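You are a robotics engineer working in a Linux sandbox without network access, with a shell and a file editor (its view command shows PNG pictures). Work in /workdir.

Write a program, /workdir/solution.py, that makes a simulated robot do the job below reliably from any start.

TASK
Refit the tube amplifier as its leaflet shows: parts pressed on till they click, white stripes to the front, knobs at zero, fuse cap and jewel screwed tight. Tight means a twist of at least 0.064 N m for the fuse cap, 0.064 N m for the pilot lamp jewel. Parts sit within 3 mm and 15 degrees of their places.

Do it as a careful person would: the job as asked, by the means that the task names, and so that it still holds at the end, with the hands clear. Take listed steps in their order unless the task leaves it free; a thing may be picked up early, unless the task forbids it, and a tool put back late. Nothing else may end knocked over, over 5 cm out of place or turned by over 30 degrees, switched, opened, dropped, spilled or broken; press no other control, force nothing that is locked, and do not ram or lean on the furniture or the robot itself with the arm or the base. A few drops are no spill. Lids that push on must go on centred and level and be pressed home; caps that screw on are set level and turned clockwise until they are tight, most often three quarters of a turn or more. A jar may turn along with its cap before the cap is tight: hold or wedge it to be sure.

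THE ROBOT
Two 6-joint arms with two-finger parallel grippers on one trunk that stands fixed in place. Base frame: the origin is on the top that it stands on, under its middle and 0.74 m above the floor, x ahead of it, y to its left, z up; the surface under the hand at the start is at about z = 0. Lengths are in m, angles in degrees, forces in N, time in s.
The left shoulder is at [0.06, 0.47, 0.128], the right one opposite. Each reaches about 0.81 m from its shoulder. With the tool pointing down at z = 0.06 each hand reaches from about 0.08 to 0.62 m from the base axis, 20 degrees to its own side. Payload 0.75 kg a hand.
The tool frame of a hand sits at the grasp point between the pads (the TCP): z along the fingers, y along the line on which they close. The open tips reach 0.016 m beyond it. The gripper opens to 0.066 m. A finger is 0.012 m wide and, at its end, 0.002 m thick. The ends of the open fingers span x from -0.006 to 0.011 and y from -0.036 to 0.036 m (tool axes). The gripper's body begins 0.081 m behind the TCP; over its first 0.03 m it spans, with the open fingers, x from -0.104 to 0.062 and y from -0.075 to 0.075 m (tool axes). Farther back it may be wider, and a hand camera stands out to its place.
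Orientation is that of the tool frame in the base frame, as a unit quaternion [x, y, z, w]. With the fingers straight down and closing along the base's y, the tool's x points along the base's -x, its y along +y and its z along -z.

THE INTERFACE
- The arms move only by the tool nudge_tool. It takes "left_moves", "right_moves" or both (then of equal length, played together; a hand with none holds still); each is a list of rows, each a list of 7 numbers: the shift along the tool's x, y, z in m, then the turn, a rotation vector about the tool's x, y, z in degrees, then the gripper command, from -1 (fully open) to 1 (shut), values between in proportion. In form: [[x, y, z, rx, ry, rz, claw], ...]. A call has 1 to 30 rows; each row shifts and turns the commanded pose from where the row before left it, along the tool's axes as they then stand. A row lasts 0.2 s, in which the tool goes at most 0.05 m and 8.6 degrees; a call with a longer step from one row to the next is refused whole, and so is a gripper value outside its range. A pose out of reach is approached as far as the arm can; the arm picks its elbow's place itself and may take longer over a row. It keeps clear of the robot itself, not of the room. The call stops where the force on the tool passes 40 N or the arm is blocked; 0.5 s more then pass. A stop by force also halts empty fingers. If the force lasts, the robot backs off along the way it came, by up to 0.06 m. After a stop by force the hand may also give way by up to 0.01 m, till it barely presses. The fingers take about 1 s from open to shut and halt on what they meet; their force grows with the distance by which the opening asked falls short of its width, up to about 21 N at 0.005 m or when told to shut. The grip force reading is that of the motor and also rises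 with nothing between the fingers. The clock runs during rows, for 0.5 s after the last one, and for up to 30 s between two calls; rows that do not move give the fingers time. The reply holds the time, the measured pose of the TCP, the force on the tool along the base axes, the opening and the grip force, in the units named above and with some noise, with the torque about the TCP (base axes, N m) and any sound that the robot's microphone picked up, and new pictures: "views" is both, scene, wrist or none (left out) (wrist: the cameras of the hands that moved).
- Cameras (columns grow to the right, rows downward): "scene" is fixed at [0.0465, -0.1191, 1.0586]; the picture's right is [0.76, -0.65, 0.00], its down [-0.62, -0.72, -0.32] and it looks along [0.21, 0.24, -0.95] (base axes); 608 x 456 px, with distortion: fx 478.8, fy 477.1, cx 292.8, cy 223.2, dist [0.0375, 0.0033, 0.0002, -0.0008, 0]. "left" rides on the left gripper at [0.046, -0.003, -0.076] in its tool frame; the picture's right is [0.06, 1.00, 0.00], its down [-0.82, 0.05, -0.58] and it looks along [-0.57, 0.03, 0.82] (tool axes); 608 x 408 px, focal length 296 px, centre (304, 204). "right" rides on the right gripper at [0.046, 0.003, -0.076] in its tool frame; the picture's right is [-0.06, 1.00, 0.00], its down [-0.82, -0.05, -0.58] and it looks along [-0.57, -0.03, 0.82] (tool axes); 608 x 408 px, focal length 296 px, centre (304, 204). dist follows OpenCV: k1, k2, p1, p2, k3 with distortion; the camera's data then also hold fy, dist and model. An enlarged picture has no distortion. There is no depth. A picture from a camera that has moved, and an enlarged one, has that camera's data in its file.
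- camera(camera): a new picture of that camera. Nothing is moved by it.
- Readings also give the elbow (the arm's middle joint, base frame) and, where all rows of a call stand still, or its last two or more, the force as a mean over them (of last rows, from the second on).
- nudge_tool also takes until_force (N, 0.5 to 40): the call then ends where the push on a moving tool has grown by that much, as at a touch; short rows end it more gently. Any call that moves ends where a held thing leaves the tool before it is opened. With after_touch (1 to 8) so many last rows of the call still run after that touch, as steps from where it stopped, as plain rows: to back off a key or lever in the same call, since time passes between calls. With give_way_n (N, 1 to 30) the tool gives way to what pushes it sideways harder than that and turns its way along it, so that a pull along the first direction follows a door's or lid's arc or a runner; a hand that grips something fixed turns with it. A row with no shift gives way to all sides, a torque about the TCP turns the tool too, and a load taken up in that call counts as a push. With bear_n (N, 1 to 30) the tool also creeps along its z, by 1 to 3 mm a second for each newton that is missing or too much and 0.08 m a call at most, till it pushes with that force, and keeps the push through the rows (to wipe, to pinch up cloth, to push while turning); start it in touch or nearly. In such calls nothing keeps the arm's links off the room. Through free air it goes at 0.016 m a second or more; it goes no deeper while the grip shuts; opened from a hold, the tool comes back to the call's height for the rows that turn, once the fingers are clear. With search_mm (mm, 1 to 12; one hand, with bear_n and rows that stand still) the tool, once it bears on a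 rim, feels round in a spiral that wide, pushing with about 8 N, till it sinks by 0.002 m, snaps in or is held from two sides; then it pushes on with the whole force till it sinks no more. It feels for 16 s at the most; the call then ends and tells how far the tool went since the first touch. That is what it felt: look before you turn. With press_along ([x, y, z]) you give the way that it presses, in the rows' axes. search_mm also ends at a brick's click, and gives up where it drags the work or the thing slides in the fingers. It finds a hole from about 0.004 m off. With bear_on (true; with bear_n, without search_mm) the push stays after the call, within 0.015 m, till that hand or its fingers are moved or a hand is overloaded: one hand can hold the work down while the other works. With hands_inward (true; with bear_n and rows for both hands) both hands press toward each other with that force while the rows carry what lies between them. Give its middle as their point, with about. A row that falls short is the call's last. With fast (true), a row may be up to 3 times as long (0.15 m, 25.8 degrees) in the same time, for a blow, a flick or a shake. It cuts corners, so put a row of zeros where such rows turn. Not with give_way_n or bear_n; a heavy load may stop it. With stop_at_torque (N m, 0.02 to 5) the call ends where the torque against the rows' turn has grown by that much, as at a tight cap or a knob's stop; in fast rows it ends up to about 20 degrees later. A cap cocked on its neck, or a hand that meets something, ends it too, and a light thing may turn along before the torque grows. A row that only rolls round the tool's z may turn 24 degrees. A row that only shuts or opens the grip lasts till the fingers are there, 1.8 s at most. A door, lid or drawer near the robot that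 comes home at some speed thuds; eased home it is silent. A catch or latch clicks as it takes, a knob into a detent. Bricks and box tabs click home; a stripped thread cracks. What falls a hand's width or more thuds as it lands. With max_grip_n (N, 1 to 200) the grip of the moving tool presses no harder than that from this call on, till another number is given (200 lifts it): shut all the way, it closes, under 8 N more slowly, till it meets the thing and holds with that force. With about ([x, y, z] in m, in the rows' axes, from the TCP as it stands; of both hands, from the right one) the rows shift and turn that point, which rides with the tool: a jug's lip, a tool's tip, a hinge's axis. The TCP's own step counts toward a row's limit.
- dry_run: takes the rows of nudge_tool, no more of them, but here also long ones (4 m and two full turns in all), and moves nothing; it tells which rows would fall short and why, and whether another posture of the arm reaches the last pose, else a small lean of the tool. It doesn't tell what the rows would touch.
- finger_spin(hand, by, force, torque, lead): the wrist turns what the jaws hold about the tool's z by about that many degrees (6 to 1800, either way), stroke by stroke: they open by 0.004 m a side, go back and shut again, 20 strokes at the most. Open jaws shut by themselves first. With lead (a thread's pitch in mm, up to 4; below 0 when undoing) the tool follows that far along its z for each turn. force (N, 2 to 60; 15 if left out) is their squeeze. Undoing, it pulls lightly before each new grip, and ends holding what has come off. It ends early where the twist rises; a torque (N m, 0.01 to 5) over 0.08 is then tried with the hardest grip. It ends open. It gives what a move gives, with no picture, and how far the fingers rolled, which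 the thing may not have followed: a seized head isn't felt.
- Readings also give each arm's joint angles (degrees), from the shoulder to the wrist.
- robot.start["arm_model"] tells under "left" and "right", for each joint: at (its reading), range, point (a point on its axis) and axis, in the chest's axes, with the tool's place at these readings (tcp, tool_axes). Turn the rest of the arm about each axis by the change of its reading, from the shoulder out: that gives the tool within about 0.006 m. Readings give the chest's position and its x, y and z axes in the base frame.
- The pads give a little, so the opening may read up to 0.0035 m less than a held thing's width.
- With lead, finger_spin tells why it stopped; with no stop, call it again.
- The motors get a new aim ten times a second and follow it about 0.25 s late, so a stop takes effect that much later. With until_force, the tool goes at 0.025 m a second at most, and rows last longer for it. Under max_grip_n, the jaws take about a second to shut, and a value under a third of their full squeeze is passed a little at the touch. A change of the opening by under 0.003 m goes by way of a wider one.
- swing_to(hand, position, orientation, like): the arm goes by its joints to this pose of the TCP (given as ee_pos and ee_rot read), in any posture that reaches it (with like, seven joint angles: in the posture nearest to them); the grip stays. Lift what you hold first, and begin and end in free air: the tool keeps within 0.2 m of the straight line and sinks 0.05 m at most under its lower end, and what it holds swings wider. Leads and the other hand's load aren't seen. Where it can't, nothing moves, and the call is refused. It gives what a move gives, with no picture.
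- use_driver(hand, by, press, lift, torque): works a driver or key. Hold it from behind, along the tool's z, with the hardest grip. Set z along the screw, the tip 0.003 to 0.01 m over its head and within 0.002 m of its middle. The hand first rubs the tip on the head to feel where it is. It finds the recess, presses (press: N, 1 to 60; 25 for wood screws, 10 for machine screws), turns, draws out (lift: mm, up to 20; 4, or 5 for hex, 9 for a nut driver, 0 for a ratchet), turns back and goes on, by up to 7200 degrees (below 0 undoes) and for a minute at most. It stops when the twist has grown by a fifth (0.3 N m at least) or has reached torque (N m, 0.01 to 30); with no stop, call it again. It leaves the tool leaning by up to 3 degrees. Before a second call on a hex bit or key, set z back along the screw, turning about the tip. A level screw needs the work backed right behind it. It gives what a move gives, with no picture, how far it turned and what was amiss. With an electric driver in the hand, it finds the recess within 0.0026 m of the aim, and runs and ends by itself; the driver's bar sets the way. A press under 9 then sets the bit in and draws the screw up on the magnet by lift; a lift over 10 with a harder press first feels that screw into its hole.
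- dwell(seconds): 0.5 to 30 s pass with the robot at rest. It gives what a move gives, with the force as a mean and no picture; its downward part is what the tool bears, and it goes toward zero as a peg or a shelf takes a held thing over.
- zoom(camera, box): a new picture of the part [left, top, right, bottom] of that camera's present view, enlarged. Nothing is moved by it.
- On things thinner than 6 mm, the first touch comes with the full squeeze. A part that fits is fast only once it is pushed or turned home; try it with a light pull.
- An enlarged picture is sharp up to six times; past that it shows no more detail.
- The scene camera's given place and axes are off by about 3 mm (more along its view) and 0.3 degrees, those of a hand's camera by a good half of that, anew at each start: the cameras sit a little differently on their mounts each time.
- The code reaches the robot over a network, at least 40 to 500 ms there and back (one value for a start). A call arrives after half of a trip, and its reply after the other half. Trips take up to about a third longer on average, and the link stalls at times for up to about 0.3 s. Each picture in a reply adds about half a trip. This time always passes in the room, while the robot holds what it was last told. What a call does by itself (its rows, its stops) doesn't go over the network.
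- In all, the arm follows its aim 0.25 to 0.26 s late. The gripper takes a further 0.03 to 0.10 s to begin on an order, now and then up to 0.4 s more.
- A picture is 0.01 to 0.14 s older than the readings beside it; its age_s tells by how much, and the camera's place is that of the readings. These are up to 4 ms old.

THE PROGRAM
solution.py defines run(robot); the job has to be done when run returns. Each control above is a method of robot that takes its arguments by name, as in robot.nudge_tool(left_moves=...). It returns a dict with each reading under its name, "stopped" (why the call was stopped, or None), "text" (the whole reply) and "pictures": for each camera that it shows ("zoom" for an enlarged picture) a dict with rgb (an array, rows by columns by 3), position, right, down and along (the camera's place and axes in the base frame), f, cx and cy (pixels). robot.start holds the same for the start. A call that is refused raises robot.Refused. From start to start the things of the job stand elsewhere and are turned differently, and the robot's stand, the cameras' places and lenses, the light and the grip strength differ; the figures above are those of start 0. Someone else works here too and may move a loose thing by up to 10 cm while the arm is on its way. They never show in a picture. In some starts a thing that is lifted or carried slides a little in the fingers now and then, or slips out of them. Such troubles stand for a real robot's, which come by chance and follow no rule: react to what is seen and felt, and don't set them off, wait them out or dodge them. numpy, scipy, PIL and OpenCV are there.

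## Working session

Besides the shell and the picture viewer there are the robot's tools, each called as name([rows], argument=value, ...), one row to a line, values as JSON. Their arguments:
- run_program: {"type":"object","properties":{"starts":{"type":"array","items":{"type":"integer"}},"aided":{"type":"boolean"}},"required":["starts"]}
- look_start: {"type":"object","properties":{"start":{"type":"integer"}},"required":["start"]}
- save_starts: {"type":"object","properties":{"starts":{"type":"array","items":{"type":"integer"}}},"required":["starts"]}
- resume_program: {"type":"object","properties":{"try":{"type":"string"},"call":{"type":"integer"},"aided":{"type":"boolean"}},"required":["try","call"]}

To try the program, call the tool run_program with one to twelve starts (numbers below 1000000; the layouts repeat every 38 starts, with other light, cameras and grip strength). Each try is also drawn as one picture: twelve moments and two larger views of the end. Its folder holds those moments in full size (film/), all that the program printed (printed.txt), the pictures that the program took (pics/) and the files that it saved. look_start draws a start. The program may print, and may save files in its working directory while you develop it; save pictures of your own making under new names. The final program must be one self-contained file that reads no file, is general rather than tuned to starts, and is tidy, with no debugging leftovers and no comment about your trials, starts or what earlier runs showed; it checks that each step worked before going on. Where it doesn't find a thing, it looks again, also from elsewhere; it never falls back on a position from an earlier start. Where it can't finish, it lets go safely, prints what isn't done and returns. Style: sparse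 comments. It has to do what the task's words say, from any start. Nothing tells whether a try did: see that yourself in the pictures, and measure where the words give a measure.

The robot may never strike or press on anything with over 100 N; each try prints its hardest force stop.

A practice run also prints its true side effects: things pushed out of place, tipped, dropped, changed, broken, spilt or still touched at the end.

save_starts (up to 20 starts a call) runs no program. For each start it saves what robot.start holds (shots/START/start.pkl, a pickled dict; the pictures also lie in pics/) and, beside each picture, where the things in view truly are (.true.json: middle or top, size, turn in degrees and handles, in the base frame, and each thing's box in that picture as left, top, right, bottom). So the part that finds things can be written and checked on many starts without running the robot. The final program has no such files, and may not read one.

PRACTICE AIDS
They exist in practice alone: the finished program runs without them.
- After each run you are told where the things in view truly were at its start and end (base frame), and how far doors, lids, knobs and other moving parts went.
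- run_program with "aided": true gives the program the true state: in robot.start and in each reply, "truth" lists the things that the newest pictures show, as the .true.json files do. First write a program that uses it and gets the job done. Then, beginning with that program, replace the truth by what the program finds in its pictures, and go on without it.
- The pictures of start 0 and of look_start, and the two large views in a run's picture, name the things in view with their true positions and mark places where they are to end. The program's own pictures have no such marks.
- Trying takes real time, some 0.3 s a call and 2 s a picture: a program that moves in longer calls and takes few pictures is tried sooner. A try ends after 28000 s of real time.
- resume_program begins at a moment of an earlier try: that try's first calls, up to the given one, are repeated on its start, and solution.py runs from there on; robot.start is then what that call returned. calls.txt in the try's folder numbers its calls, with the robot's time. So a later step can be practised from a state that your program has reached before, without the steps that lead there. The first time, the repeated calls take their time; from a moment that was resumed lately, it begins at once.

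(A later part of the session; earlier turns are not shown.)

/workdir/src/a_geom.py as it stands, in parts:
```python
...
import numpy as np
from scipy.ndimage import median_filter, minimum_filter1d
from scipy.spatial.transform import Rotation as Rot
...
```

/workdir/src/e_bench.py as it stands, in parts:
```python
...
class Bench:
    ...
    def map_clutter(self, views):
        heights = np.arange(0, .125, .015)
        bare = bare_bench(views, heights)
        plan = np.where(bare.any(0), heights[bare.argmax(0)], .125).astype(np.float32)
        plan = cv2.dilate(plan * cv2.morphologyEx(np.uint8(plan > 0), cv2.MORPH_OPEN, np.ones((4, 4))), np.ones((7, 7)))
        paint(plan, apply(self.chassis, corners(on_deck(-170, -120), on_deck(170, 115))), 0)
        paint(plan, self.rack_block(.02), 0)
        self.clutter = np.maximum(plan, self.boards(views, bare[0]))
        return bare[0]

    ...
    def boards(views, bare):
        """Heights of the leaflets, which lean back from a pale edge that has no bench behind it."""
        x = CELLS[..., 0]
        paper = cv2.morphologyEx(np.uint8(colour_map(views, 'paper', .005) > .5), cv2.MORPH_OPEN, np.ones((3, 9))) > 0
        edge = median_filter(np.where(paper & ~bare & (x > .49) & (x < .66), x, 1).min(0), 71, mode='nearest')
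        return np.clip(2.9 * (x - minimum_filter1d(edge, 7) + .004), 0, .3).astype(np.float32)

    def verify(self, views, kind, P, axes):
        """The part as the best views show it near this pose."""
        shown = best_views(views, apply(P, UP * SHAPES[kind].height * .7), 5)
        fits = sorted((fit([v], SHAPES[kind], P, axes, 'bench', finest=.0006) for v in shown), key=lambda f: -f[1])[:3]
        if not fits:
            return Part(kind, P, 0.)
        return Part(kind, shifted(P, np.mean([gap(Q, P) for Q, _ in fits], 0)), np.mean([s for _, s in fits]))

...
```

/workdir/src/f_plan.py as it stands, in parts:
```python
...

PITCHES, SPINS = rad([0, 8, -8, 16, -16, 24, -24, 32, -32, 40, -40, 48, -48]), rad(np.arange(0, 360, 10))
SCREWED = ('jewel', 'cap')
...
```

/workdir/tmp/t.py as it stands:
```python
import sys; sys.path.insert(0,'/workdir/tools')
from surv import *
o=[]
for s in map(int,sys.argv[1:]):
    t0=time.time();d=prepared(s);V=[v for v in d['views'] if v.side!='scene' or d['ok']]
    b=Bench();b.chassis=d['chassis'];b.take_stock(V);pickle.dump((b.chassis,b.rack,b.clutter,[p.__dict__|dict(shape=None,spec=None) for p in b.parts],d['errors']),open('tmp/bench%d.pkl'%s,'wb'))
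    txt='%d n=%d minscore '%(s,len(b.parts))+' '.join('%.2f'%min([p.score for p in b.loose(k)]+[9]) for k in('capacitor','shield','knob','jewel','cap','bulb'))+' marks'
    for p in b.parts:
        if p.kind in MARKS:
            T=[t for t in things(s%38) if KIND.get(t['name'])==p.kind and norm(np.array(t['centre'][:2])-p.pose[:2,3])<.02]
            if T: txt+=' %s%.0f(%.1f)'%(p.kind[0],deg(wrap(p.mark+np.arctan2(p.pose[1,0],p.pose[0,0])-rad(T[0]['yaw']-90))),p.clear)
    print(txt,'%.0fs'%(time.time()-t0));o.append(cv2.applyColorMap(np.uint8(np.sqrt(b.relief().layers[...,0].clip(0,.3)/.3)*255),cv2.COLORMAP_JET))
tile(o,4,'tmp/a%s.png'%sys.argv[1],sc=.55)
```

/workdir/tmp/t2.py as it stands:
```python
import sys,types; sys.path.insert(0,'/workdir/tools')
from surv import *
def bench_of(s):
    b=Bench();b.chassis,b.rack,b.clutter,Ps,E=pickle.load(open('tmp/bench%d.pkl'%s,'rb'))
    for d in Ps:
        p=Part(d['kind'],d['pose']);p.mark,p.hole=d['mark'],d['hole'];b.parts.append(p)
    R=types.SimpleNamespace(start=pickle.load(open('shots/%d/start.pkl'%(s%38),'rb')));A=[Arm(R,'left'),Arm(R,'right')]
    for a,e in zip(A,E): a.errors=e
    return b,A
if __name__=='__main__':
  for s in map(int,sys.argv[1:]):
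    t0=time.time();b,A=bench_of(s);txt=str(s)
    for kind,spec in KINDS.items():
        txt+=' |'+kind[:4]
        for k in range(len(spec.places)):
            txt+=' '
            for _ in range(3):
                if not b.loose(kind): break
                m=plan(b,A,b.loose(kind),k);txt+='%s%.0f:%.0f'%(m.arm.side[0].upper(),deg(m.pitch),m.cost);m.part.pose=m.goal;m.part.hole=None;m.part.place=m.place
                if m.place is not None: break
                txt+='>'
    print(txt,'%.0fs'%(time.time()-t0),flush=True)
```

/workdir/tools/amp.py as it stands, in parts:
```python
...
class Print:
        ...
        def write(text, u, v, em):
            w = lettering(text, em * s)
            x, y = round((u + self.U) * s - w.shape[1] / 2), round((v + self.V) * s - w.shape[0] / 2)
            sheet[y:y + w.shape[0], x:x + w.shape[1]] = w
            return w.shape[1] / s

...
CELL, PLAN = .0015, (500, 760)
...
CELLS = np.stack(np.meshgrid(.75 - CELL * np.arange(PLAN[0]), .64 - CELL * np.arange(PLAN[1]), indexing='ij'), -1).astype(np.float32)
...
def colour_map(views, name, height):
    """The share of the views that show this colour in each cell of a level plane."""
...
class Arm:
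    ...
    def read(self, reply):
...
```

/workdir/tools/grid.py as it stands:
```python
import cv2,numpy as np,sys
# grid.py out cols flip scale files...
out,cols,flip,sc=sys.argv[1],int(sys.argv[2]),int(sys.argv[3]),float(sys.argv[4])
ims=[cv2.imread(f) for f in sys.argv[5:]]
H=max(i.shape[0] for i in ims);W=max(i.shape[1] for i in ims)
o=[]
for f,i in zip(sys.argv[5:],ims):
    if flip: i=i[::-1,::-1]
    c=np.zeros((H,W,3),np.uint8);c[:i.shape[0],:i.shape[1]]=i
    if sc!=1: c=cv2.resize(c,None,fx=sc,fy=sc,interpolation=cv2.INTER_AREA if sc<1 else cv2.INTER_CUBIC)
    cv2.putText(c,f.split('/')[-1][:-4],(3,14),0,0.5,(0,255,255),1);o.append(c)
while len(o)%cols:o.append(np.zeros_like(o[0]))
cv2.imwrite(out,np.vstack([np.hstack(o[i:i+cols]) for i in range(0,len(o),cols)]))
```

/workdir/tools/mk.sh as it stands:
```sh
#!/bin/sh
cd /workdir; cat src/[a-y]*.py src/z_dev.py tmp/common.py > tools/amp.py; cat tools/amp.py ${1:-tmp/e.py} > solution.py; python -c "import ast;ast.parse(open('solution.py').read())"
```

```bash
cd /workdir && python - <<'EOF'
s=open('src/e_bench.py').read()
s=s.replace('''        self.clutter = np.maximum(plan, self.boards(views, bare[0]))
''','''        boards = self.boards(views, bare[0])
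        self.clutter = np.where(cv2.dilate(boards, np.ones((19, 13))) > 0, boards, plan)
''')
open('src/e_bench.py','w').write(s)
EOF
sh tools/mk.sh
(python tmp/t.py 39 44 45 46  >/dev/null; python tmp/t2.py 39 44 45 46) > tmp/o1 & (python tmp/t.py 47 48 13 16 >/dev/null;python tmp/t2.py 47 48 13 16) > tmp/o2; wait; cat tmp/o1 tmp/o2 | sed -E 's/\|(powe|prea|knob|bulb)[^|]*//g';python tools/grid.py tmp/a.png 1 0 1 tmp/a39.png tmp/a47.png
```

```text
39 |rect L16:4 |capa R-24:10 L24:8 |shie R-8:2 R-8:3 R48:202>L0:2 |fuse L-32:13 |jewe R0:8 |cap R0:4 
44 |rect L8:1 |capa R0:0 L8:1 |shie R8:5 R0:6>L0:2 L-24:11>L0:2 |fuse L16:4 |jewe R0:5 |cap R16:9>R0:4 
45 |rect L8:1 |capa L24:8 L8:2 |shie L8:2 L0:2 L32:9>L0:2 |fuse L16:4 |jewe R0:7 |cap R0:4 
46 |rect L8:1 |capa L-24:8 L24:15>R0:1 |shie R8:5 R0:6>L0:2 R-24:11>L0:2 |fuse L-16:4 |jewe R0:5 |cap R0:4 
47 |rect L8:1 |capa R0:0 L32:17>R0:1 |shie R8:5 R0:6>L0:2 R0:6>L0:2 |fuse L-16:5 |jewe R0:6 |cap R16:8>R0:4 
48 |rect L8:1 |capa L-24:8 L8:1 |shie L8:2 R0:6>L0:2 R0:6>L0:2 |fuse L16:4 |jewe R16:16>R0:4 |cap R0:4 
13 |rect L-24:9 |capa L-24:8 L8:3 |shie L8:2 R0:6>L0:2 R0:6>L0:2 |fuse L16:4 |jewe R8:8>R0:4 |cap R8:8>R0:4 
16 |rect L0:1 |capa R0:0  |shie L0:1 L8:2 R48:13>L0:2 |fuse L-8:1 |jewe R0:4 |cap R0:5 
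```

View /workdir/tmp/a.png

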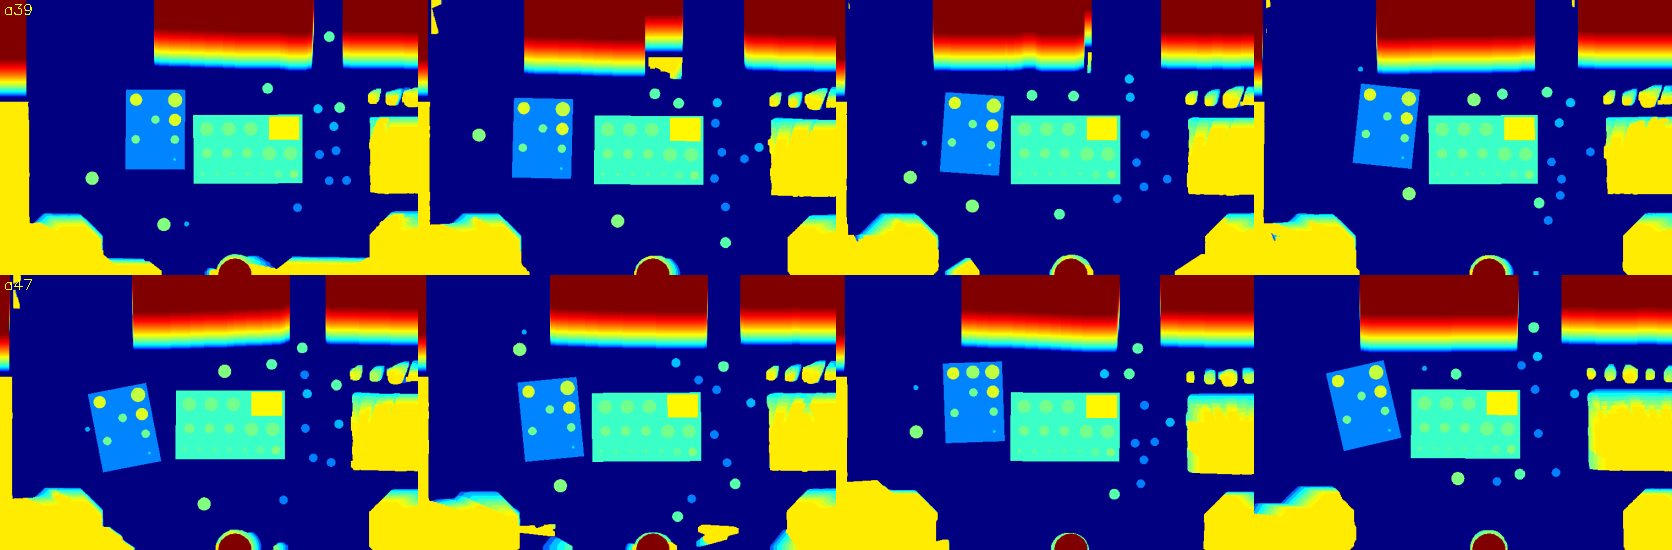

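```bash
cd /workdir && python - <<'EOF'
s=open('src/e_bench.py').read()
a=s.index("        x = CELLS[..., 0]\n");b=s.index("    def verify(")
s=s[:a]+'''        x, y, heights = CELLS[..., 0], CELLS[0, :, 1], np.zeros(PLAN, np.float32)
        paper = cv2.morphologyEx(np.uint8(colour_map(views, 'paper', .003) > .5), cv2.MORPH_OPEN, np.ones((3, 5))) > 0
        edge = np.where(paper & ~bare & (x > .49) & (x < .66), x, 1).min(0)
        runs, count = label(median_filter(bare[(x[:, 0] > .59) & (x[:, 0] < .62)].mean(0), 21) < .5)
        for k in range(1, count + 1):
            run = runs == k
            if (edge[run] < 1).sum() < 25:
                continue
            slopes = np.linspace(-.12, .12, 49)[:, None]
            feet = edge[run] - slopes * y[run]
            votes = (np.abs(feet[:, ::4, None] - feet[:, None]) < .002).sum(-1) * (edge[run][::4] < 1)
            i, j = np.unravel_index(votes.argmax(), votes.shape)
            depth, along = x - slopes[i] * y - feet[i, 4 * j], y + slopes[i] * x
            foot = along[(np.abs(depth - .012) < .003) & ~bare & binary_dilation(run, iterations=14)]
            heights = np.maximum(heights, np.clip(2.9 * (depth + .003), 0, .3) * (along > foot.min() - .002) * (along < foot.max() + .002))
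        return heights.astype(np.float32)

'''+s[b:]
s=s.replace("np.ones((19, 13))","np.ones((19, 21))")
open('src/e_bench.py','w').write(s)
s=open('src/a_geom.py').read()
s=s.replace("import median_filter, minimum_filter1d","import binary_dilation, label, median_filter")
open('src/a_geom.py','w').write(s)
s=open('src/f_plan.py').read()
s=s.replace("48, -48])","48, -48, 56, 64])")
open('src/f_plan.py','w').write(s)
EOF
sh tools/mk.sh
(python tmp/t.py 39 44 45 46 38 40 41 42 >/dev/null; python tmp/t2.py 39 1 44) > tmp/o1 & (python tmp/t.py 47 48 13 16 1 23 43 49 >/dev/null;python tmp/t2.py 48 16) > tmp/o2; wait; cat tmp/o1 tmp/o2 | sed -E 's/\|(powe|prea|knob|bulb)[^|]*//g';python tools/grid.py tmp/a.png 1 0 .8 tmp/a39.png tmp/a47.png
```

```text
39 |rect L16:4 |capa R-24:10 L24:8 |shie R-8:2 R-8:3 R64:210>L0:2 |fuse L-32:13 |jewe R0:8 |cap R0:4 
1 |rect L16:6 |capa R32:10 L24:8 |shie R8:2 R-8:3 R56:219>L0:2 |fuse L-32:13 |jewe R0:8 |cap R0:4 
44 |rect L8:1 |capa R0:0 L8:1 |shie R8:5 R0:6>L0:2 L32:10>L0:2 |fuse L16:4 |jewe R0:5 |cap R16:9>R0:4 
48 |rect L8:1 |capa L-24:8 L8:1 |shie L8:2 R0:6>L0:2 R0:6>L0:2 |fuse L16:4 |jewe R16:16>R0:4 |cap R0:4 
16 |rect L0:1 |capa R0:0  |shie L0:1 L8:2 R48:12>L0:2 |fuse L-8:1 |jewe R0:4 |cap R0:5 
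```

View /workdir/tmp/a.png

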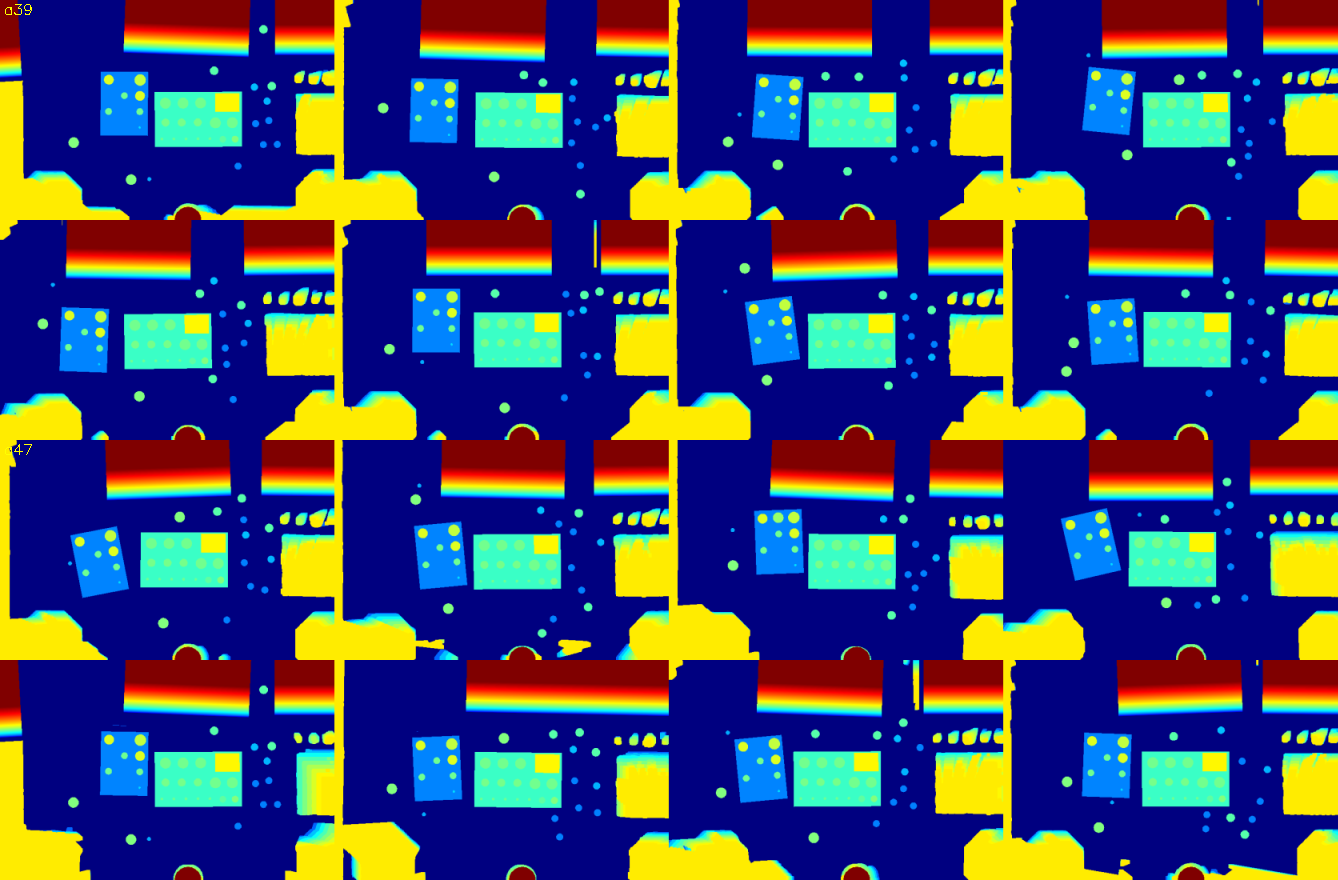

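```bash
cd /workdir
for r in 023 024; do echo "== $r"; sed -n '/^def leave/,$p' runs/${r}_start91/solution.py | tail -n +4; done; cut -c1-170 runs/024_start91/dev.txt | tail -12; grep -h -i -A12 "jewel.*align\|jew.*hover" runs/018_start*/dev.txt | cut -c1-200 | head -40; sed -n 1,12p runs/024_start91/calls.txt | cut -c1-150
```

```text
== 023
def run(robot):
    c=resumed(robot,'021_start91');L,R=c.arms;a=R;G,S=pickle.load(open('/workdir/runs/021_start91/gs.pkl','rb'))
    a.aim=chain(a.sign,a.q+a.bias-a.droop(a.q))[0]
    def side(tag):
        z=L.zoom(ball(L,apply(c.chassis,on_deck(124,66,24)),.025));keep(tag,z)
    def roll(by,step,say=True,**k):
        q0=a.q[5];A=a.aim;m=int(abs(by)/step+.99);a.send([A@pose(rz(rad(by*i/m))) for i in range(1,m+1)]+[A@pose(rz(rad(by)))]*(0 if k else 2),**k);
        lag=deg(gap(A@pose(rz(rad(by))),a.reading)[2])
        if say: state(a,'roll %d did %.1f lag %.2f tq %s tip %s'%(by,deg(a.q[5]-q0),lag,a.reply['right_torque'][2],tipat(a,G,S)))
    def regrip(back,f):
        a.grip(.033);roll(-back,8,False);a.grip(0,max_grip_n=f)
    a.claw=0;regrip(60,10)
    for k in range(9):
        A=a.aim;roll(60,8,stop_at_torque=.08);side('stroke%d'%k)
        if a.reply['stopped']:
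            log('aim vs before',gap(a.aim,A)*1000);a.aim=chain(a.sign,a.q+a.bias-a.droop(a.q))[0];a.robot.nudge_tool(right_moves=[[*(inv(a.reading)@a.aim)[:3,3],*deg(rotvec((inv(a.reading)@a.aim)[:3,:3])),0]]);break
        regrip(60,10)
    else: return
    for f in(4,7,10,14,20,40):
        a.grip(.033)
        a.grip(0,max_grip_n=f);state(a,'grip %d tq %s'%(f,a.reply['right_torque'][2]))
        for _ in range(3): roll(2,1)
        side('f%d'%f);a.grip(.033);roll(-6,6,False)
    a.grip(.035,max_grip_n=200);a.line(moved(a.tool(),[0,0,.06]));side('out')
== 024
def run(robot):
    c=resumed(robot,'021_start91');L,R=c.arms;a=R;G,S=pickle.load(open('/workdir/runs/021_start91/gs.pkl','rb'))
    a.aim=chain(a.sign,a.q+a.bias-a.droop(a.q))[0]
    def side(tag):
        z=L.zoom(ball(L,apply(c.chassis,on_deck(124,66,24)),.025));keep(tag,z)
    def roll(by,step,say=True,**k):
        q0=a.q[5];A=a.aim;m=int(abs(by)/step+.99);a.send([A@pose(rz(rad(by*i/m))) for i in range(1,m+1)]+[A@pose(rz(rad(by)))]*(0 if k else 2),**k);
        lag=deg(gap(A@pose(rz(rad(by))),a.reading)[2])
        if say: state(a,'roll %d did %.1f lag %.2f tq %s tip %s'%(by,deg(a.q[5]-q0),lag,a.reply['right_torque'][2],tipat(a,G,S)))
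    def regrip(back,f):
        a.grip(.033);roll(-back,8,False);a.grip(0,max_grip_n=f)
    a.claw=0;regrip(60,10)
    for k in range(9):
        A=a.aim;roll(60,8,stop_at_torque=.08);side('stroke%d'%k)
        if a.reply['stopped']:
            log('aim vs before',gap(a.aim,A)*1000);a.aim=chain(a.sign,a.q+a.bias-a.droop(a.q))[0];a.robot.nudge_tool(right_moves=[[*(inv(a.reading)@a.aim)[:3,3],*deg(rotvec((inv(a.reading)@a.aim)[:3,:3])),0]]);break
        regrip(60,10)
    else: return
    for f in(4,7,10,14,20,40):
        a.grip(.033)
        a.grip(0,max_grip_n=f);state(a,'grip %d tq %s'%(f,a.reply['right_torque'][2]))
        for _ in range(3): roll(2,1)
        side('f%d'%f);a.grip(.033);roll(-6,6,False)
    a.grip(.035,max_grip_n=200);a.line(moved(a.tool(),[0,0,.06]));side('out')
grip 14 tq -0.02 t534.1 p [278.1  -56.45 101.32]  F [ 0.8 -1.5  0.1] w23.0 11.6  
roll 2 did 0.9 lag -1.85 tq 0.13 tip [-0.89 -1.26  0.52] t535.8 p [278.1  -56.45 101.23]  F [ 0.  -1.5  0.4] w23.0 11.7  
roll 2 did 2.1 lag -1.77 tq 0.13 tip [-0.87 -1.43  0.48] t537.5 p [278.11 -56.62 101.19]  F [-0.6 -1.2  0.2] w23.0 11.5  
roll 2 did 1.9 lag -1.91 tq 0.09 tip [-0.71 -1.55  0.64] t539.2 p [278.26 -56.76 101.35]  F [ 0.2 -3.2  0.9] w23.0 11.9  
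grip 20 tq 0.05 t545.3 p [278.36 -56.32 101.93]  F [-0.1 -2.8  1.2] w22.8 17.5  
roll 2 did 0.6 lag -2.01 tq 0.08 tip [-0.68 -1.12  1.13] t547.0 p [278.27 -56.37 101.85]  F [-0.3 -1.5  2.1] w22.8 17.7  
roll 2 did 2.0 lag -1.96 tq 0.11 tip [-0.8  -1.26  1.17] t548.8 p [278.17 -56.52 101.88]  F [-0.4 -3.3  1.5] w22.8 17.7  
roll 2 did 2.2 lag -1.80 tq 0.14 tip [-0.81 -1.32  1.13] t550.4 p [278.13 -56.59 101.85]  F [-0.9 -3.5  1.1] w22.8 17.9  
grip 40 tq -0.02 t556.3 p [277.54 -56.4  102.84]  F [-1.7 -4.7  0.4] w22.6 30.2  
roll 2 did 0.6 lag -2.08 tq 0.17 tip [-1.37 -1.13  2.03] t558.0 p [277.65 -56.4  102.74]  F [-1.5 -3.9  3.3] w22.6 29.8  
roll 2 did 1.7 lag -2.49 tq 0.2 tip [-1.25 -1.29  2.1 ] t559.7 p [277.7  -56.55 102.82]  F [-1.  -3.2  3.1] w22.6 29.7  
roll 2 did 1.6 lag -2.79 tq 0.23 tip [-1.1  -1.39  2.08] t561.4 p [277.87 -56.68 102.8 ]  F [-1.3 -4.6  1. ] w22.6 30.0  
jewel_hover inhand [ 1.07 -0.33 15.94] d [-0.   -1.77  0.   -0.69 -0.42  0.3 ] 0.3887068015603091
align 1 [-0.01  0.42  3.05]
plunge 2 tip [-1.08  0.06 -1.53] t204.5 p [278.03 -14.31  81.61]  F [-0.6  0.8  1.7] w21.3 29.3  
plunge 5 tip [-1.48 -0.01 -3.25] t205.6 p [277.62 -14.38  79.89]  F [-0.7  0.1 12.3] w21.3 28.8  
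plunge 8 tip [-1.43 -0.04 -3.18] t207.0 p [277.65 -14.45  79.97]  F [-2.  -1.6 12.7] w21.3 28.9  
SCREW at t 207.0
spin tip [-3.85  1.62 -6.95] t234.9 p [275.53 -13.04  76.16]  F [-0.6 -0.6  0.5] w34.8 0.0  fingers rolled: 180.0 strokes: 5
t: 234.9
left_ee_pos: [0.3113, 0.4242, 0.2902]
left_ee_rot: [0.003, 0.99, -0.024, 0.137]
left_wrist_force: [1.1, 1.4, -0.2]
left_mean force: [0.09, -0.11, 0.1]
left_torque: [0.0, 0.0, 0.02]
1 1.6 s nudge_tool
2 3.5 s nudge_tool
3 7.8 s nudge_tool
4 8.2 s camera
5 12.5 s nudge_tool
6 12.9 s camera
7 16.5 s nudge_tool
8 16.9 s camera
9 20.7 s nudge_tool
10 21.1 s camera
11 26.0 s nudge_tool
12 26.3 s camera
```

```bash
cd /workdir && wc -l src/*.py tmp/common.py tmp/e.py && cat src/a_geom.py src/b_print.py
```

```text
  130 src/a_geom.py
  232 src/b_print.py
   94 src/b_shape.py
   98 src/b_sight.py
  155 src/b_spot.py
  162 src/c_arm.py
   73 src/d_cell.py
  179 src/e_bench.py
   94 src/f_plan.py
   14 src/z_dev.py
   98 tmp/common.py
   24 tmp/e.py
 1353 total
from collections import namedtuple
from functools import lru_cache

import cv2
import numpy as np
from scipy.ndimage import binary_dilation, label, median_filter
from scipy.spatial.transform import Rotation as Rot

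inv, norm, rad, deg = np.linalg.inv, np.linalg.norm, np.radians, np.degrees
UP = np.array([0., 0, 1])


def rx(a):
    c, s = np.cos(a), np.sin(a)
    return np.array([[1, 0, 0], [0, c, -s], [0, s, c]])


def ry(a):
    c, s = np.cos(a), np.sin(a)
    return np.array([[c, 0, s], [0, 1, 0], [-s, 0, c]])


def rz(a):
    c, s = np.cos(a), np.sin(a)
    return np.array([[c, -s, 0], [s, c, 0], [0, 0, 1]])


def turn(v):
    return cv2.Rodrigues(np.array(v, float))[0]


def rotvec(R):
    v = np.array([R[2, 1] - R[1, 2], R[0, 2] - R[2, 0], R[1, 0] - R[0, 1]]) / 2
    s, c = norm(v), (np.trace(R) - 1) / 2
    if c < -.9:
        return Rot.from_matrix(R).as_rotvec()
    return v * np.arctan2(s, c) / s if s > 1e-12 else v


def swing(a, b):
    """The least turn that takes direction a to b."""
    axis = np.cross(a, b)
    return turn(axis * np.arctan2(norm(axis), a @ b) / (norm(axis) + 1e-12))


def pose(R=np.eye(3), p=(0, 0, 0)):
    T = np.eye(4)
    T[:3, :3], T[:3, 3] = R, p
    return T


def shifted(T, x):
    return pose(turn(x[:3]) @ T[:3, :3], T[:3, 3] + x[3:])


def moved(T, d):
    return pose(T[:3, :3], T[:3, 3] + d)


def gap(A, B):
    return np.r_[rotvec(A[:3, :3] @ B[:3, :3].T), A[:3, 3] - B[:3, 3]]


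def apply(T, X):
    return np.asarray(X) @ T[:3, :3].T + T[:3, 3]


def unit(v):
    return v / norm(v, axis=-1, keepdims=True)


def wrap(a):
    return (a + np.pi) % (2 * np.pi) - np.pi


def jacobian(f, x, h=1e-6):
    r = f(x)
    return r, np.stack([(f(x + h * e) - r) / h for e in np.eye(len(x))], 1)


def downward(yaw=0., pitch=0.):
    """Tool pointing down; a positive pitch swings the fingers away from the camera's side."""
    return rz(yaw) @ ry(np.pi - pitch)


# ---------------------------------------------------------------- arm geometry

LIMITS = rad([[-175, -104, 2, -175, -105, -175], [175, 70, 178, 175, 126, 175]])
UPPER, FORE, HAND = np.array([.0596, 0, .3]), .3, .1998


def shoulder(sign):
    return np.array([.06, -.47 * sign, .128])


def chain(sign, q):
    """Tool pose, elbow, wrist and the joint axes."""
    A = rz(sign * q[0]) @ ry(q[1])
    B = A @ ry(q[2])
    C = B @ rz(sign * q[3]) @ ry(q[4])
    elbow = shoulder(sign) + A @ UPPER
    wrist = elbow + FORE * B[:, 2]
    axes = np.array([sign * UP, A[:, 1], A[:, 1], sign * B[:, 2], C[:, 1], sign * C[:, 2]])
    return pose(C @ rz(sign * q[5]), wrist + HAND * C[:, 2]), elbow, wrist, axes


def solve(sign, T, margin=rad(3)):
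    """Joint angles for a tool pose, or None."""
    w = T[:3, 3] - HAND * T[:3, 2] - shoulder(sign)
    waist, upper, bend = np.arctan2(w[1], w[0]), norm(UPPER), np.arctan2(UPPER[0], UPPER[2])
    c = (w @ w - upper ** 2 - FORE ** 2) / (2 * upper * FORE)
    if abs(c) > .995:
        return None
    e = np.arccos(c)
    lift = np.arctan2(norm(w[:2]), w[2]) - np.arctan2(FORE * np.sin(e), upper + FORE * c) - bend
    M = (rz(waist) @ ry(lift + e + bend)).T @ T[:3, :3]
    q = np.array([sign * waist, lift, e + bend, sign * np.arctan2(M[1, 2], M[0, 2]),
                  np.arccos(np.clip(M[2, 2], -1, 1)), sign * np.arctan2(M[2, 1], -M[2, 0])])
    ok = (q > LIMITS[0] + margin).all() and (q < LIMITS[1] - margin).all()
    return q if ok and q[4] > rad(15) and abs(q[3]) < rad(115) else None


def weight_torque(sign, q):
    T, elbow, wrist, axes = chain(sign, q)
    base = shoulder(sign)
    hand = .7 * apply(T, [-.01, 0, -.12])
    fore = .35 * (elbow + wrist)
    upper = .8 * (.3 * base + .7 * elbow)
    lever = np.array([0 * base, hand + fore + upper - 2.2 * base, hand + fore - 1.4 * elbow] + [hand - .7 * wrist] * 3)
    return 9.8 * (lever[:, 0] * axes[:, 1] - lever[:, 1] * axes[:, 0])


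# Sections of a finger (mm): height above the TCP, span along x, thickness.
FINGER = np.array([(-16, -3.5, 8.5, 2), (0, -9, 14, 10), (20, -16, 21, 20), (45, -25, 30, 27), (55, -18, 22, 27), (75, -18, 22, 27)])
BODY = [(-18, 22, 75, 75), (42, 64, 12, 72), (-34, 64, 22, 97), (-110, -34, 26, 97), (-35, 35, 35, 150), (-35, 35, 35, 190)]


def finger(opening, side):
    h = np.r_[-16:44:4., 45, 55, 65, 75]
    x0, x1, thick = (np.interp(h, FINGER[:, 0], column)[:, None] for column in FINGER[:, 1:].T)
    along, across = np.array([0, .25, .5, .75, 1, 0, .25, .5, .75, 1, 0, 1]), np.repeat([0, 1, .5], [5, 5, 2])
    return np.stack(np.broadcast_arrays(x0 + (x1 - x0) * along, side * (500 * opening + thick * across), -h[:, None]), -1).reshape(-1, 3) / 1000


@lru_cache(64)
def hand_points(opening):
    plates = [[(x, y, -h) for x in np.linspace(x0, x1, int((x1 - x0) / 10) + 2) for y in np.linspace(-w, w, int(w / 5) + 2)]
              for x0, x1, w, h in BODY]
    return np.concatenate([finger(opening, -1), finger(opening, 1), np.concatenate(plates) / 1000])


def arm_hulls(sign, q):
    T, elbow, wrist, _ = chain(sign, q)
    joints, cube = [shoulder(sign) * [1, 1, 0], shoulder(sign), elbow, wrist], corners([-.035] * 3, [.035] * 3)
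    return [np.r_[a + cube, b + cube] for a, b in zip(joints, joints[1:])] + [apply(T, hand_points(.066))]


# ---------------------------------------------------------------- pictures

def lookup(image, U):
    flat = np.resize(U.astype(np.float32), (-(-U[..., 0].size // 1024), 1024, 2))
    out = cv2.remap(image, flat, None, cv2.INTER_LINEAR, borderMode=cv2.BORDER_REPLICATE)
    return out.reshape(-1, *image.shape[2:])[:U[..., 0].size].reshape(*U.shape[:-1], *image.shape[2:])


class View:
    """A picture with its camera; T is the camera's pose in the frame being worked in."""

    def __init__(self, pic, T, q=None):
        self.rgb, self.T, self.q = np.ascontiguousarray(pic['rgb'], np.uint8), T, q
        self.K = np.array([[pic['f'], 0, pic['cx'] - .5], [0, pic['f'], pic['cy'] - .5], [0, 0, 1]])
        self.floor = np.float32(.08 * np.percentile(self.grey[::4, ::4], 85) + 1)
        self.blocks, self.wood = [], None
        self.open = np.ones((len(self.rgb) // 4 + 1, self.rgb.shape[1] // 4 + 1), np.uint8)

    def cover(self, points):
        """Leave out what lies behind the hull of these points."""
        hull = cv2.convexHull(np.int32(np.clip(self.project(points), -1e4, 1e4) / 4))
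        cv2.fillConvexPoly(self.open, hull, 0)

    @property
    def grey(self):
        return cv2.transform(self.rgb.astype(np.float32), np.full((1, 3), 1 / 3))

    @lru_cache(12)
    def layer(self, level):
        return cv2.GaussianBlur(cv2.log(self.rgb + self.floor), (0, 0), 2 ** (level / 2))

    def sample(self, U, blur):
        """Logarithm of the colour at these pixels."""
        return lookup(self.layer(round(2 * np.log2(max(blur, .6)))), U)

    def project(self, X, T=None):
        T = self.T if T is None else T
        c = (np.asarray(X) - T[:3, 3]) @ T[:3, :3]
        return c[..., :2] / np.maximum(c[..., 2:], 1e-3) * self.K[0, 0] + self.K[:2, 2]

    def rays(self, U):
        U = (np.asarray(U) - self.K[:2, 2]) / self.K[0, 0]
        return unit(np.concatenate([U, np.ones_like(U[..., :1])], -1) @ self.T[:3, :3].T)

    def inside(self, U, margin=1):
        return ((U >= margin) & (U <= np.array(self.rgb.shape[1::-1]) - 1 - margin)).all(-1)

    def shows(self, U):
        return self.inside(U) & (lookup(self.open, U / 4) > 0)


def reported(pic):
    return pose(Rot.from_matrix(np.array([pic['right'], pic['down'], pic['along']]).T).as_matrix(), pic['position'])


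def enlarge(robot, camera, T, points, margin):
    """An enlarged picture of these points from a camera at pose T."""
    lens, c = robot.start['pictures'][camera], apply(inv(T), points)
    U = c[:, :2] / np.maximum(c[:, 2:], 1e-3) * lens['f'] + [lens['cx'], lens['cy']]
    size = np.array(lens['rgb'].shape[1::-1])
    half = size / 2 * np.clip((np.ptp(U, axis=0) * (1 + margin) / size).max(), 1 / 6, .98)
    middle = np.clip((U.min(0) + U.max(0)) / 2, half, size - half)
    return robot.zoom(camera=camera, box=[int(v) for v in np.r_[middle - half, middle + half]])['pictures']['zoom']


def corners(low, high):
    return np.array([[x, y, z] for x in (low[0], high[0]) for y in (low[1], high[1]) for z in (low[2], high[2])])


def vertex(y):
    return .5 * (y[0] - y[2]) / np.minimum(y[0] - 2 * y[1] + y[2], -1e-9)


# ---------------------------------------------------------------- the chassis and its print

DECK = .056
DIALS, FRONT_ROW = [-125, -84, -43, -2, 39], 66
WORDS = [('POWER', -112.3, -28.3, 7.73), ('POWER', -52.3, -28.3, 7.73), ('RECTIFIER', 7.8, -28.35, 6.63),
         ('PREAMP', -112.2, 31.55, 7.3), ('PREAMP', -57.15, 31.55, 7.3), ('PREAMP', -2.1, 31.5, 7.3),
         ('FILTER', 57.7, 39.5, 7.58), ('FILTER', 115.6, 39.5, 7.58), ('GAIN', -125.1, 88.55, 7.2),
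         ('BASS', -84.2, 88.55, 7.2), ('MIDDLE', -43.25, 88.55, 7.44), ('TREBLE', -2.3, 88.55, 7.44),
         ('VOLUME', 38.75, 88.4, 7.11), ('PILOT', 82.65, 88.4, 7.2), ('FUSE 2', 121.15, 88.45, 6.96)]
ARROWS = [(-112, -35.1), (-52, -35.1), (8, -35.1), (57.9, 32.75), (115.8, 32.75)]
ADVANCE = dict(zip('ABCDEFGILMNOPRSTUVW 012', [.722, .722, .722, .722, .667, .611, .778, .278, .611, .833, .722, .778,
                                               .667, .722, .667, .611, .722, .667, .944, .278, .556, .556, .556]))


def on_deck(u, v, h=0):
    """Chassis frame (m) from millimetres to the right, to the front and up from the deck's middle."""
    return np.array([-v, -u, h]) / 1000


def lettering(text, em):
    out = np.zeros((round(.7 * em), round(sum(ADVANCE[c] for c in text) * em)), np.float32)
    x = 0
    for c in text:
        if c != ' ':
            glyph = cv2.putText(np.zeros((200, 200), np.uint8), c, (30, 160), cv2.FONT_HERSHEY_SIMPLEX, 5, 255, 25)
            a, b, w, h = cv2.boundingRect(glyph)
            i = round(x + em * (.01 if c in 'ATVW' else .04 if c in 'COGS012' else .067))
            j = round(x + em * (ADVANCE[c] - (.067 if c in 'IMNU' else .01 if c in 'ATVW' else .035)))
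            out[:, i:j] = cv2.resize(glyph[b:b + h, a:a + w], (j - i, len(out)), interpolation=cv2.INTER_AREA) / 255
        x += ADVANCE[c] * em
    return out


class Print:
    """The white print on the deck, used to tell where a camera is."""
    U, V = 180, 125

    def __init__(self):
        s = 12
        sheet = np.zeros((2 * self.V * s, 2 * self.U * s), np.float32)

        def fill(points):
            cv2.fillConvexPoly(sheet, np.int32(np.round(((np.array(points) + [self.U, self.V]) * s - .5) * 16)), 1., shift=4)

        def write(text, u, v, em):
            w = lettering(text, em * s)
            x, y = round((u + self.U) * s - w.shape[1] / 2), round((v + self.V) * s - w.shape[0] / 2)
            sheet[y:y + w.shape[0], x:x + w.shape[1]] = w
            return w.shape[1] / s

        self.large, self.small = [], []
        for text, u, v, em in WORDS:
            w = write(text, u, v, em)
            self.large.append((u, v, w / 2 + 1, 4))
            self.small += [(u + k * w / 4, v, w / 4 + .5, 3.8) for k in (-1, 1)]
        for u, v in ARROWS:
            fill([(u, v - 2.9), (u + 3.3, v + 2.7), (u - 3.3, v + 2.7)])
            self.small.append((u, v + .8, 5, 3))
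        for u in DIALS:
            write('0', u - 14, 79.9, 6.9)
            write('10', u + 13.2, 79.9, 5.7)
            for k in range(-5, 6):
                d = np.array([np.sin(rad(27 * k)), -np.cos(rad(27 * k))])
                n, c, r = d[::-1] * [.45, -.45], np.array([u, FRONT_ROW + .05]), 14.5 if k % 5 else 15.6
                fill([c + 12.2 * d + n, c + r * d + n, c + r * d - n, c + 12.2 * d - n])
            self.large += [(u, 53, 13, 4.5), (u, 79.3, 17, 4.8)]
            self.small += [(u, 53.2, 8, 3.8), (u - 12.7, 64, 3.3, 8.5), (u + 12.7, 64, 3.3, 8.5),
                           (u - 12.4, 78.7, 4.8, 5), (u + 12.4, 78.7, 5, 5)]
        self.sheets = {k: cv2.GaussianBlur(cv2.resize(sheet, None, fx=k / s, fy=k / s, interpolation=cv2.INTER_AREA),
                                           (0, 0), max(.7, .45 * k)) for k in (1, 2, 4)}

    @staticmethod
    def flatten(view, T, s, U, V):
        A = np.array([[0, -1 / s, V - .5 / s], [-1 / s, 0, U - .5 / s], [0, 0, 1000]]) / 1000
        H = view.K @ inv(T)[:3][:, [0, 1, 3]] @ A
        return cv2.warpPerspective(view.grey, H, (2 * U * s, 2 * V * s), flags=cv2.WARP_INVERSE_MAP | cv2.INTER_CUBIC), H

    def match(self, view, T, s, patches, reach, least):
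        flat, H = self.flatten(view, T, s, self.U, self.V)
        r, X, U = int(np.ceil(reach * s)), [], []
        for u, v, a, b in patches:
            x0, x1, y0, y1 = [round(t * s) for t in (u - a + self.U, u + a + self.U, v - b + self.V, v + b + self.V)]
            h = H @ np.array([[x0, x1, x0, x1], [y0, y0, y1, y1], [1, 1, 1, 1]])
            if h[2].min() <= 0 or not view.inside((h[:2] / h[2]).T).all():
                continue
            m = cv2.matchTemplate(flat[y0 - r:y1 + r, x0 - r:x1 + r], self.sheets[s][y0:y1, x0:x1], cv2.TM_CCOEFF_NORMED)
            _, score, _, (j, k) = cv2.minMaxLoc(m)
            if score > least and 0 < j < 2 * r and 0 < k < 2 * r:
                c = np.array([x0 + x1 - 1, y0 + y1 - 1]) / 2
                h = H @ np.r_[c + [j - r + vertex(m[k, j - 1:j + 2]), k - r + vertex(m[k - 1:k + 2, j])], 1]
                U.append(h[:2] / h[2])
                X.append(on_deck((c[0] + .5) / s - self.U, (c[1] + .5) / s - self.V))
        return np.array(X), np.array(U)

    def locate(self, view, guess, rough=False, doubt=None):
        """The camera's pose in the chassis frame with its covariance, or None."""
        stages = [(1, self.large, 16, .6, 1.5), (2, self.large, 6, .6, .7)] if rough else [(2, self.large, 5, .7, .5)]
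        sigma = np.repeat(doubt or ([.05, .01] if rough else [.006, .002]), 3)
        T = guess
        for s, patches, reach, least, noise in stages + [(2, self.small, 2.5, .7, .3), (4, self.small, 1, .75, .12)]:
            X, U = self.match(view, T, s, patches, reach, least)
            if len(X) < (3 if patches is self.large else 5):
                if rough or patches is self.small:
                    return None
                continue
            noise *= (view.K[0, 0] / 296) ** .8
            for scale in (32, 16, 8, 4, 2, 2, 2):
                r, J = jacobian(lambda x: (view.project(X, shifted(T, x)) - U).ravel() / noise, np.zeros(6))
                miss = norm(r.reshape(-1, 2), axis=1)
                w = np.repeat((1 + (miss / scale) ** 2) ** -2, 2)
                A = J.T @ (J * w[:, None])
                T = shifted(T, -np.linalg.solve(A + np.diag(sigma ** -2), J.T @ (w * r) + gap(T, guess) / sigma ** 2))
        good = (miss < 3).sum()
        if good < max(10 if rough else 5, .65 * len(miss)):
            return None
        return T, inv(A + np.diag(sigma ** -2) / 100), good

    def search(self, view):
        """Rough pose of the chassis in the view's frame."""
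        def band(im):
            im = cv2.GaussianBlur(im, (0, 0), 2)
            return cv2.resize(im - cv2.GaussianBlur(im, (0, 0), 6), None, fx=.5, fy=.5, interpolation=cv2.INTER_AREA)

        marks, found, light = band(self.sheets[1][25:-25, 25:-25]), [], view.grey.mean()
        for yaw in range(-42, 43, 3):
            C = pose(rz(rad(yaw)), [.36, .03, DECK])
            flat = self.flatten(view, inv(C) @ view.T, 1, 340, 270)[0]
            ground = cv2.morphologyEx(flat, cv2.MORPH_OPEN, np.ones((5, 5)))
            thin = np.clip((flat - ground) / (np.abs(ground) + .12 * light), 0, .6)
            _, score, _, (j, k) = cv2.minMaxLoc(cv2.matchTemplate(band(thin), marks, cv2.TM_CCORR))
            found.append((score, C @ pose(p=on_deck(2 * j + 155 - 340, 2 * k + 100 - 270))))
        return [C for _, C in sorted(found, key=lambda t: -t[0])[:4]]
```

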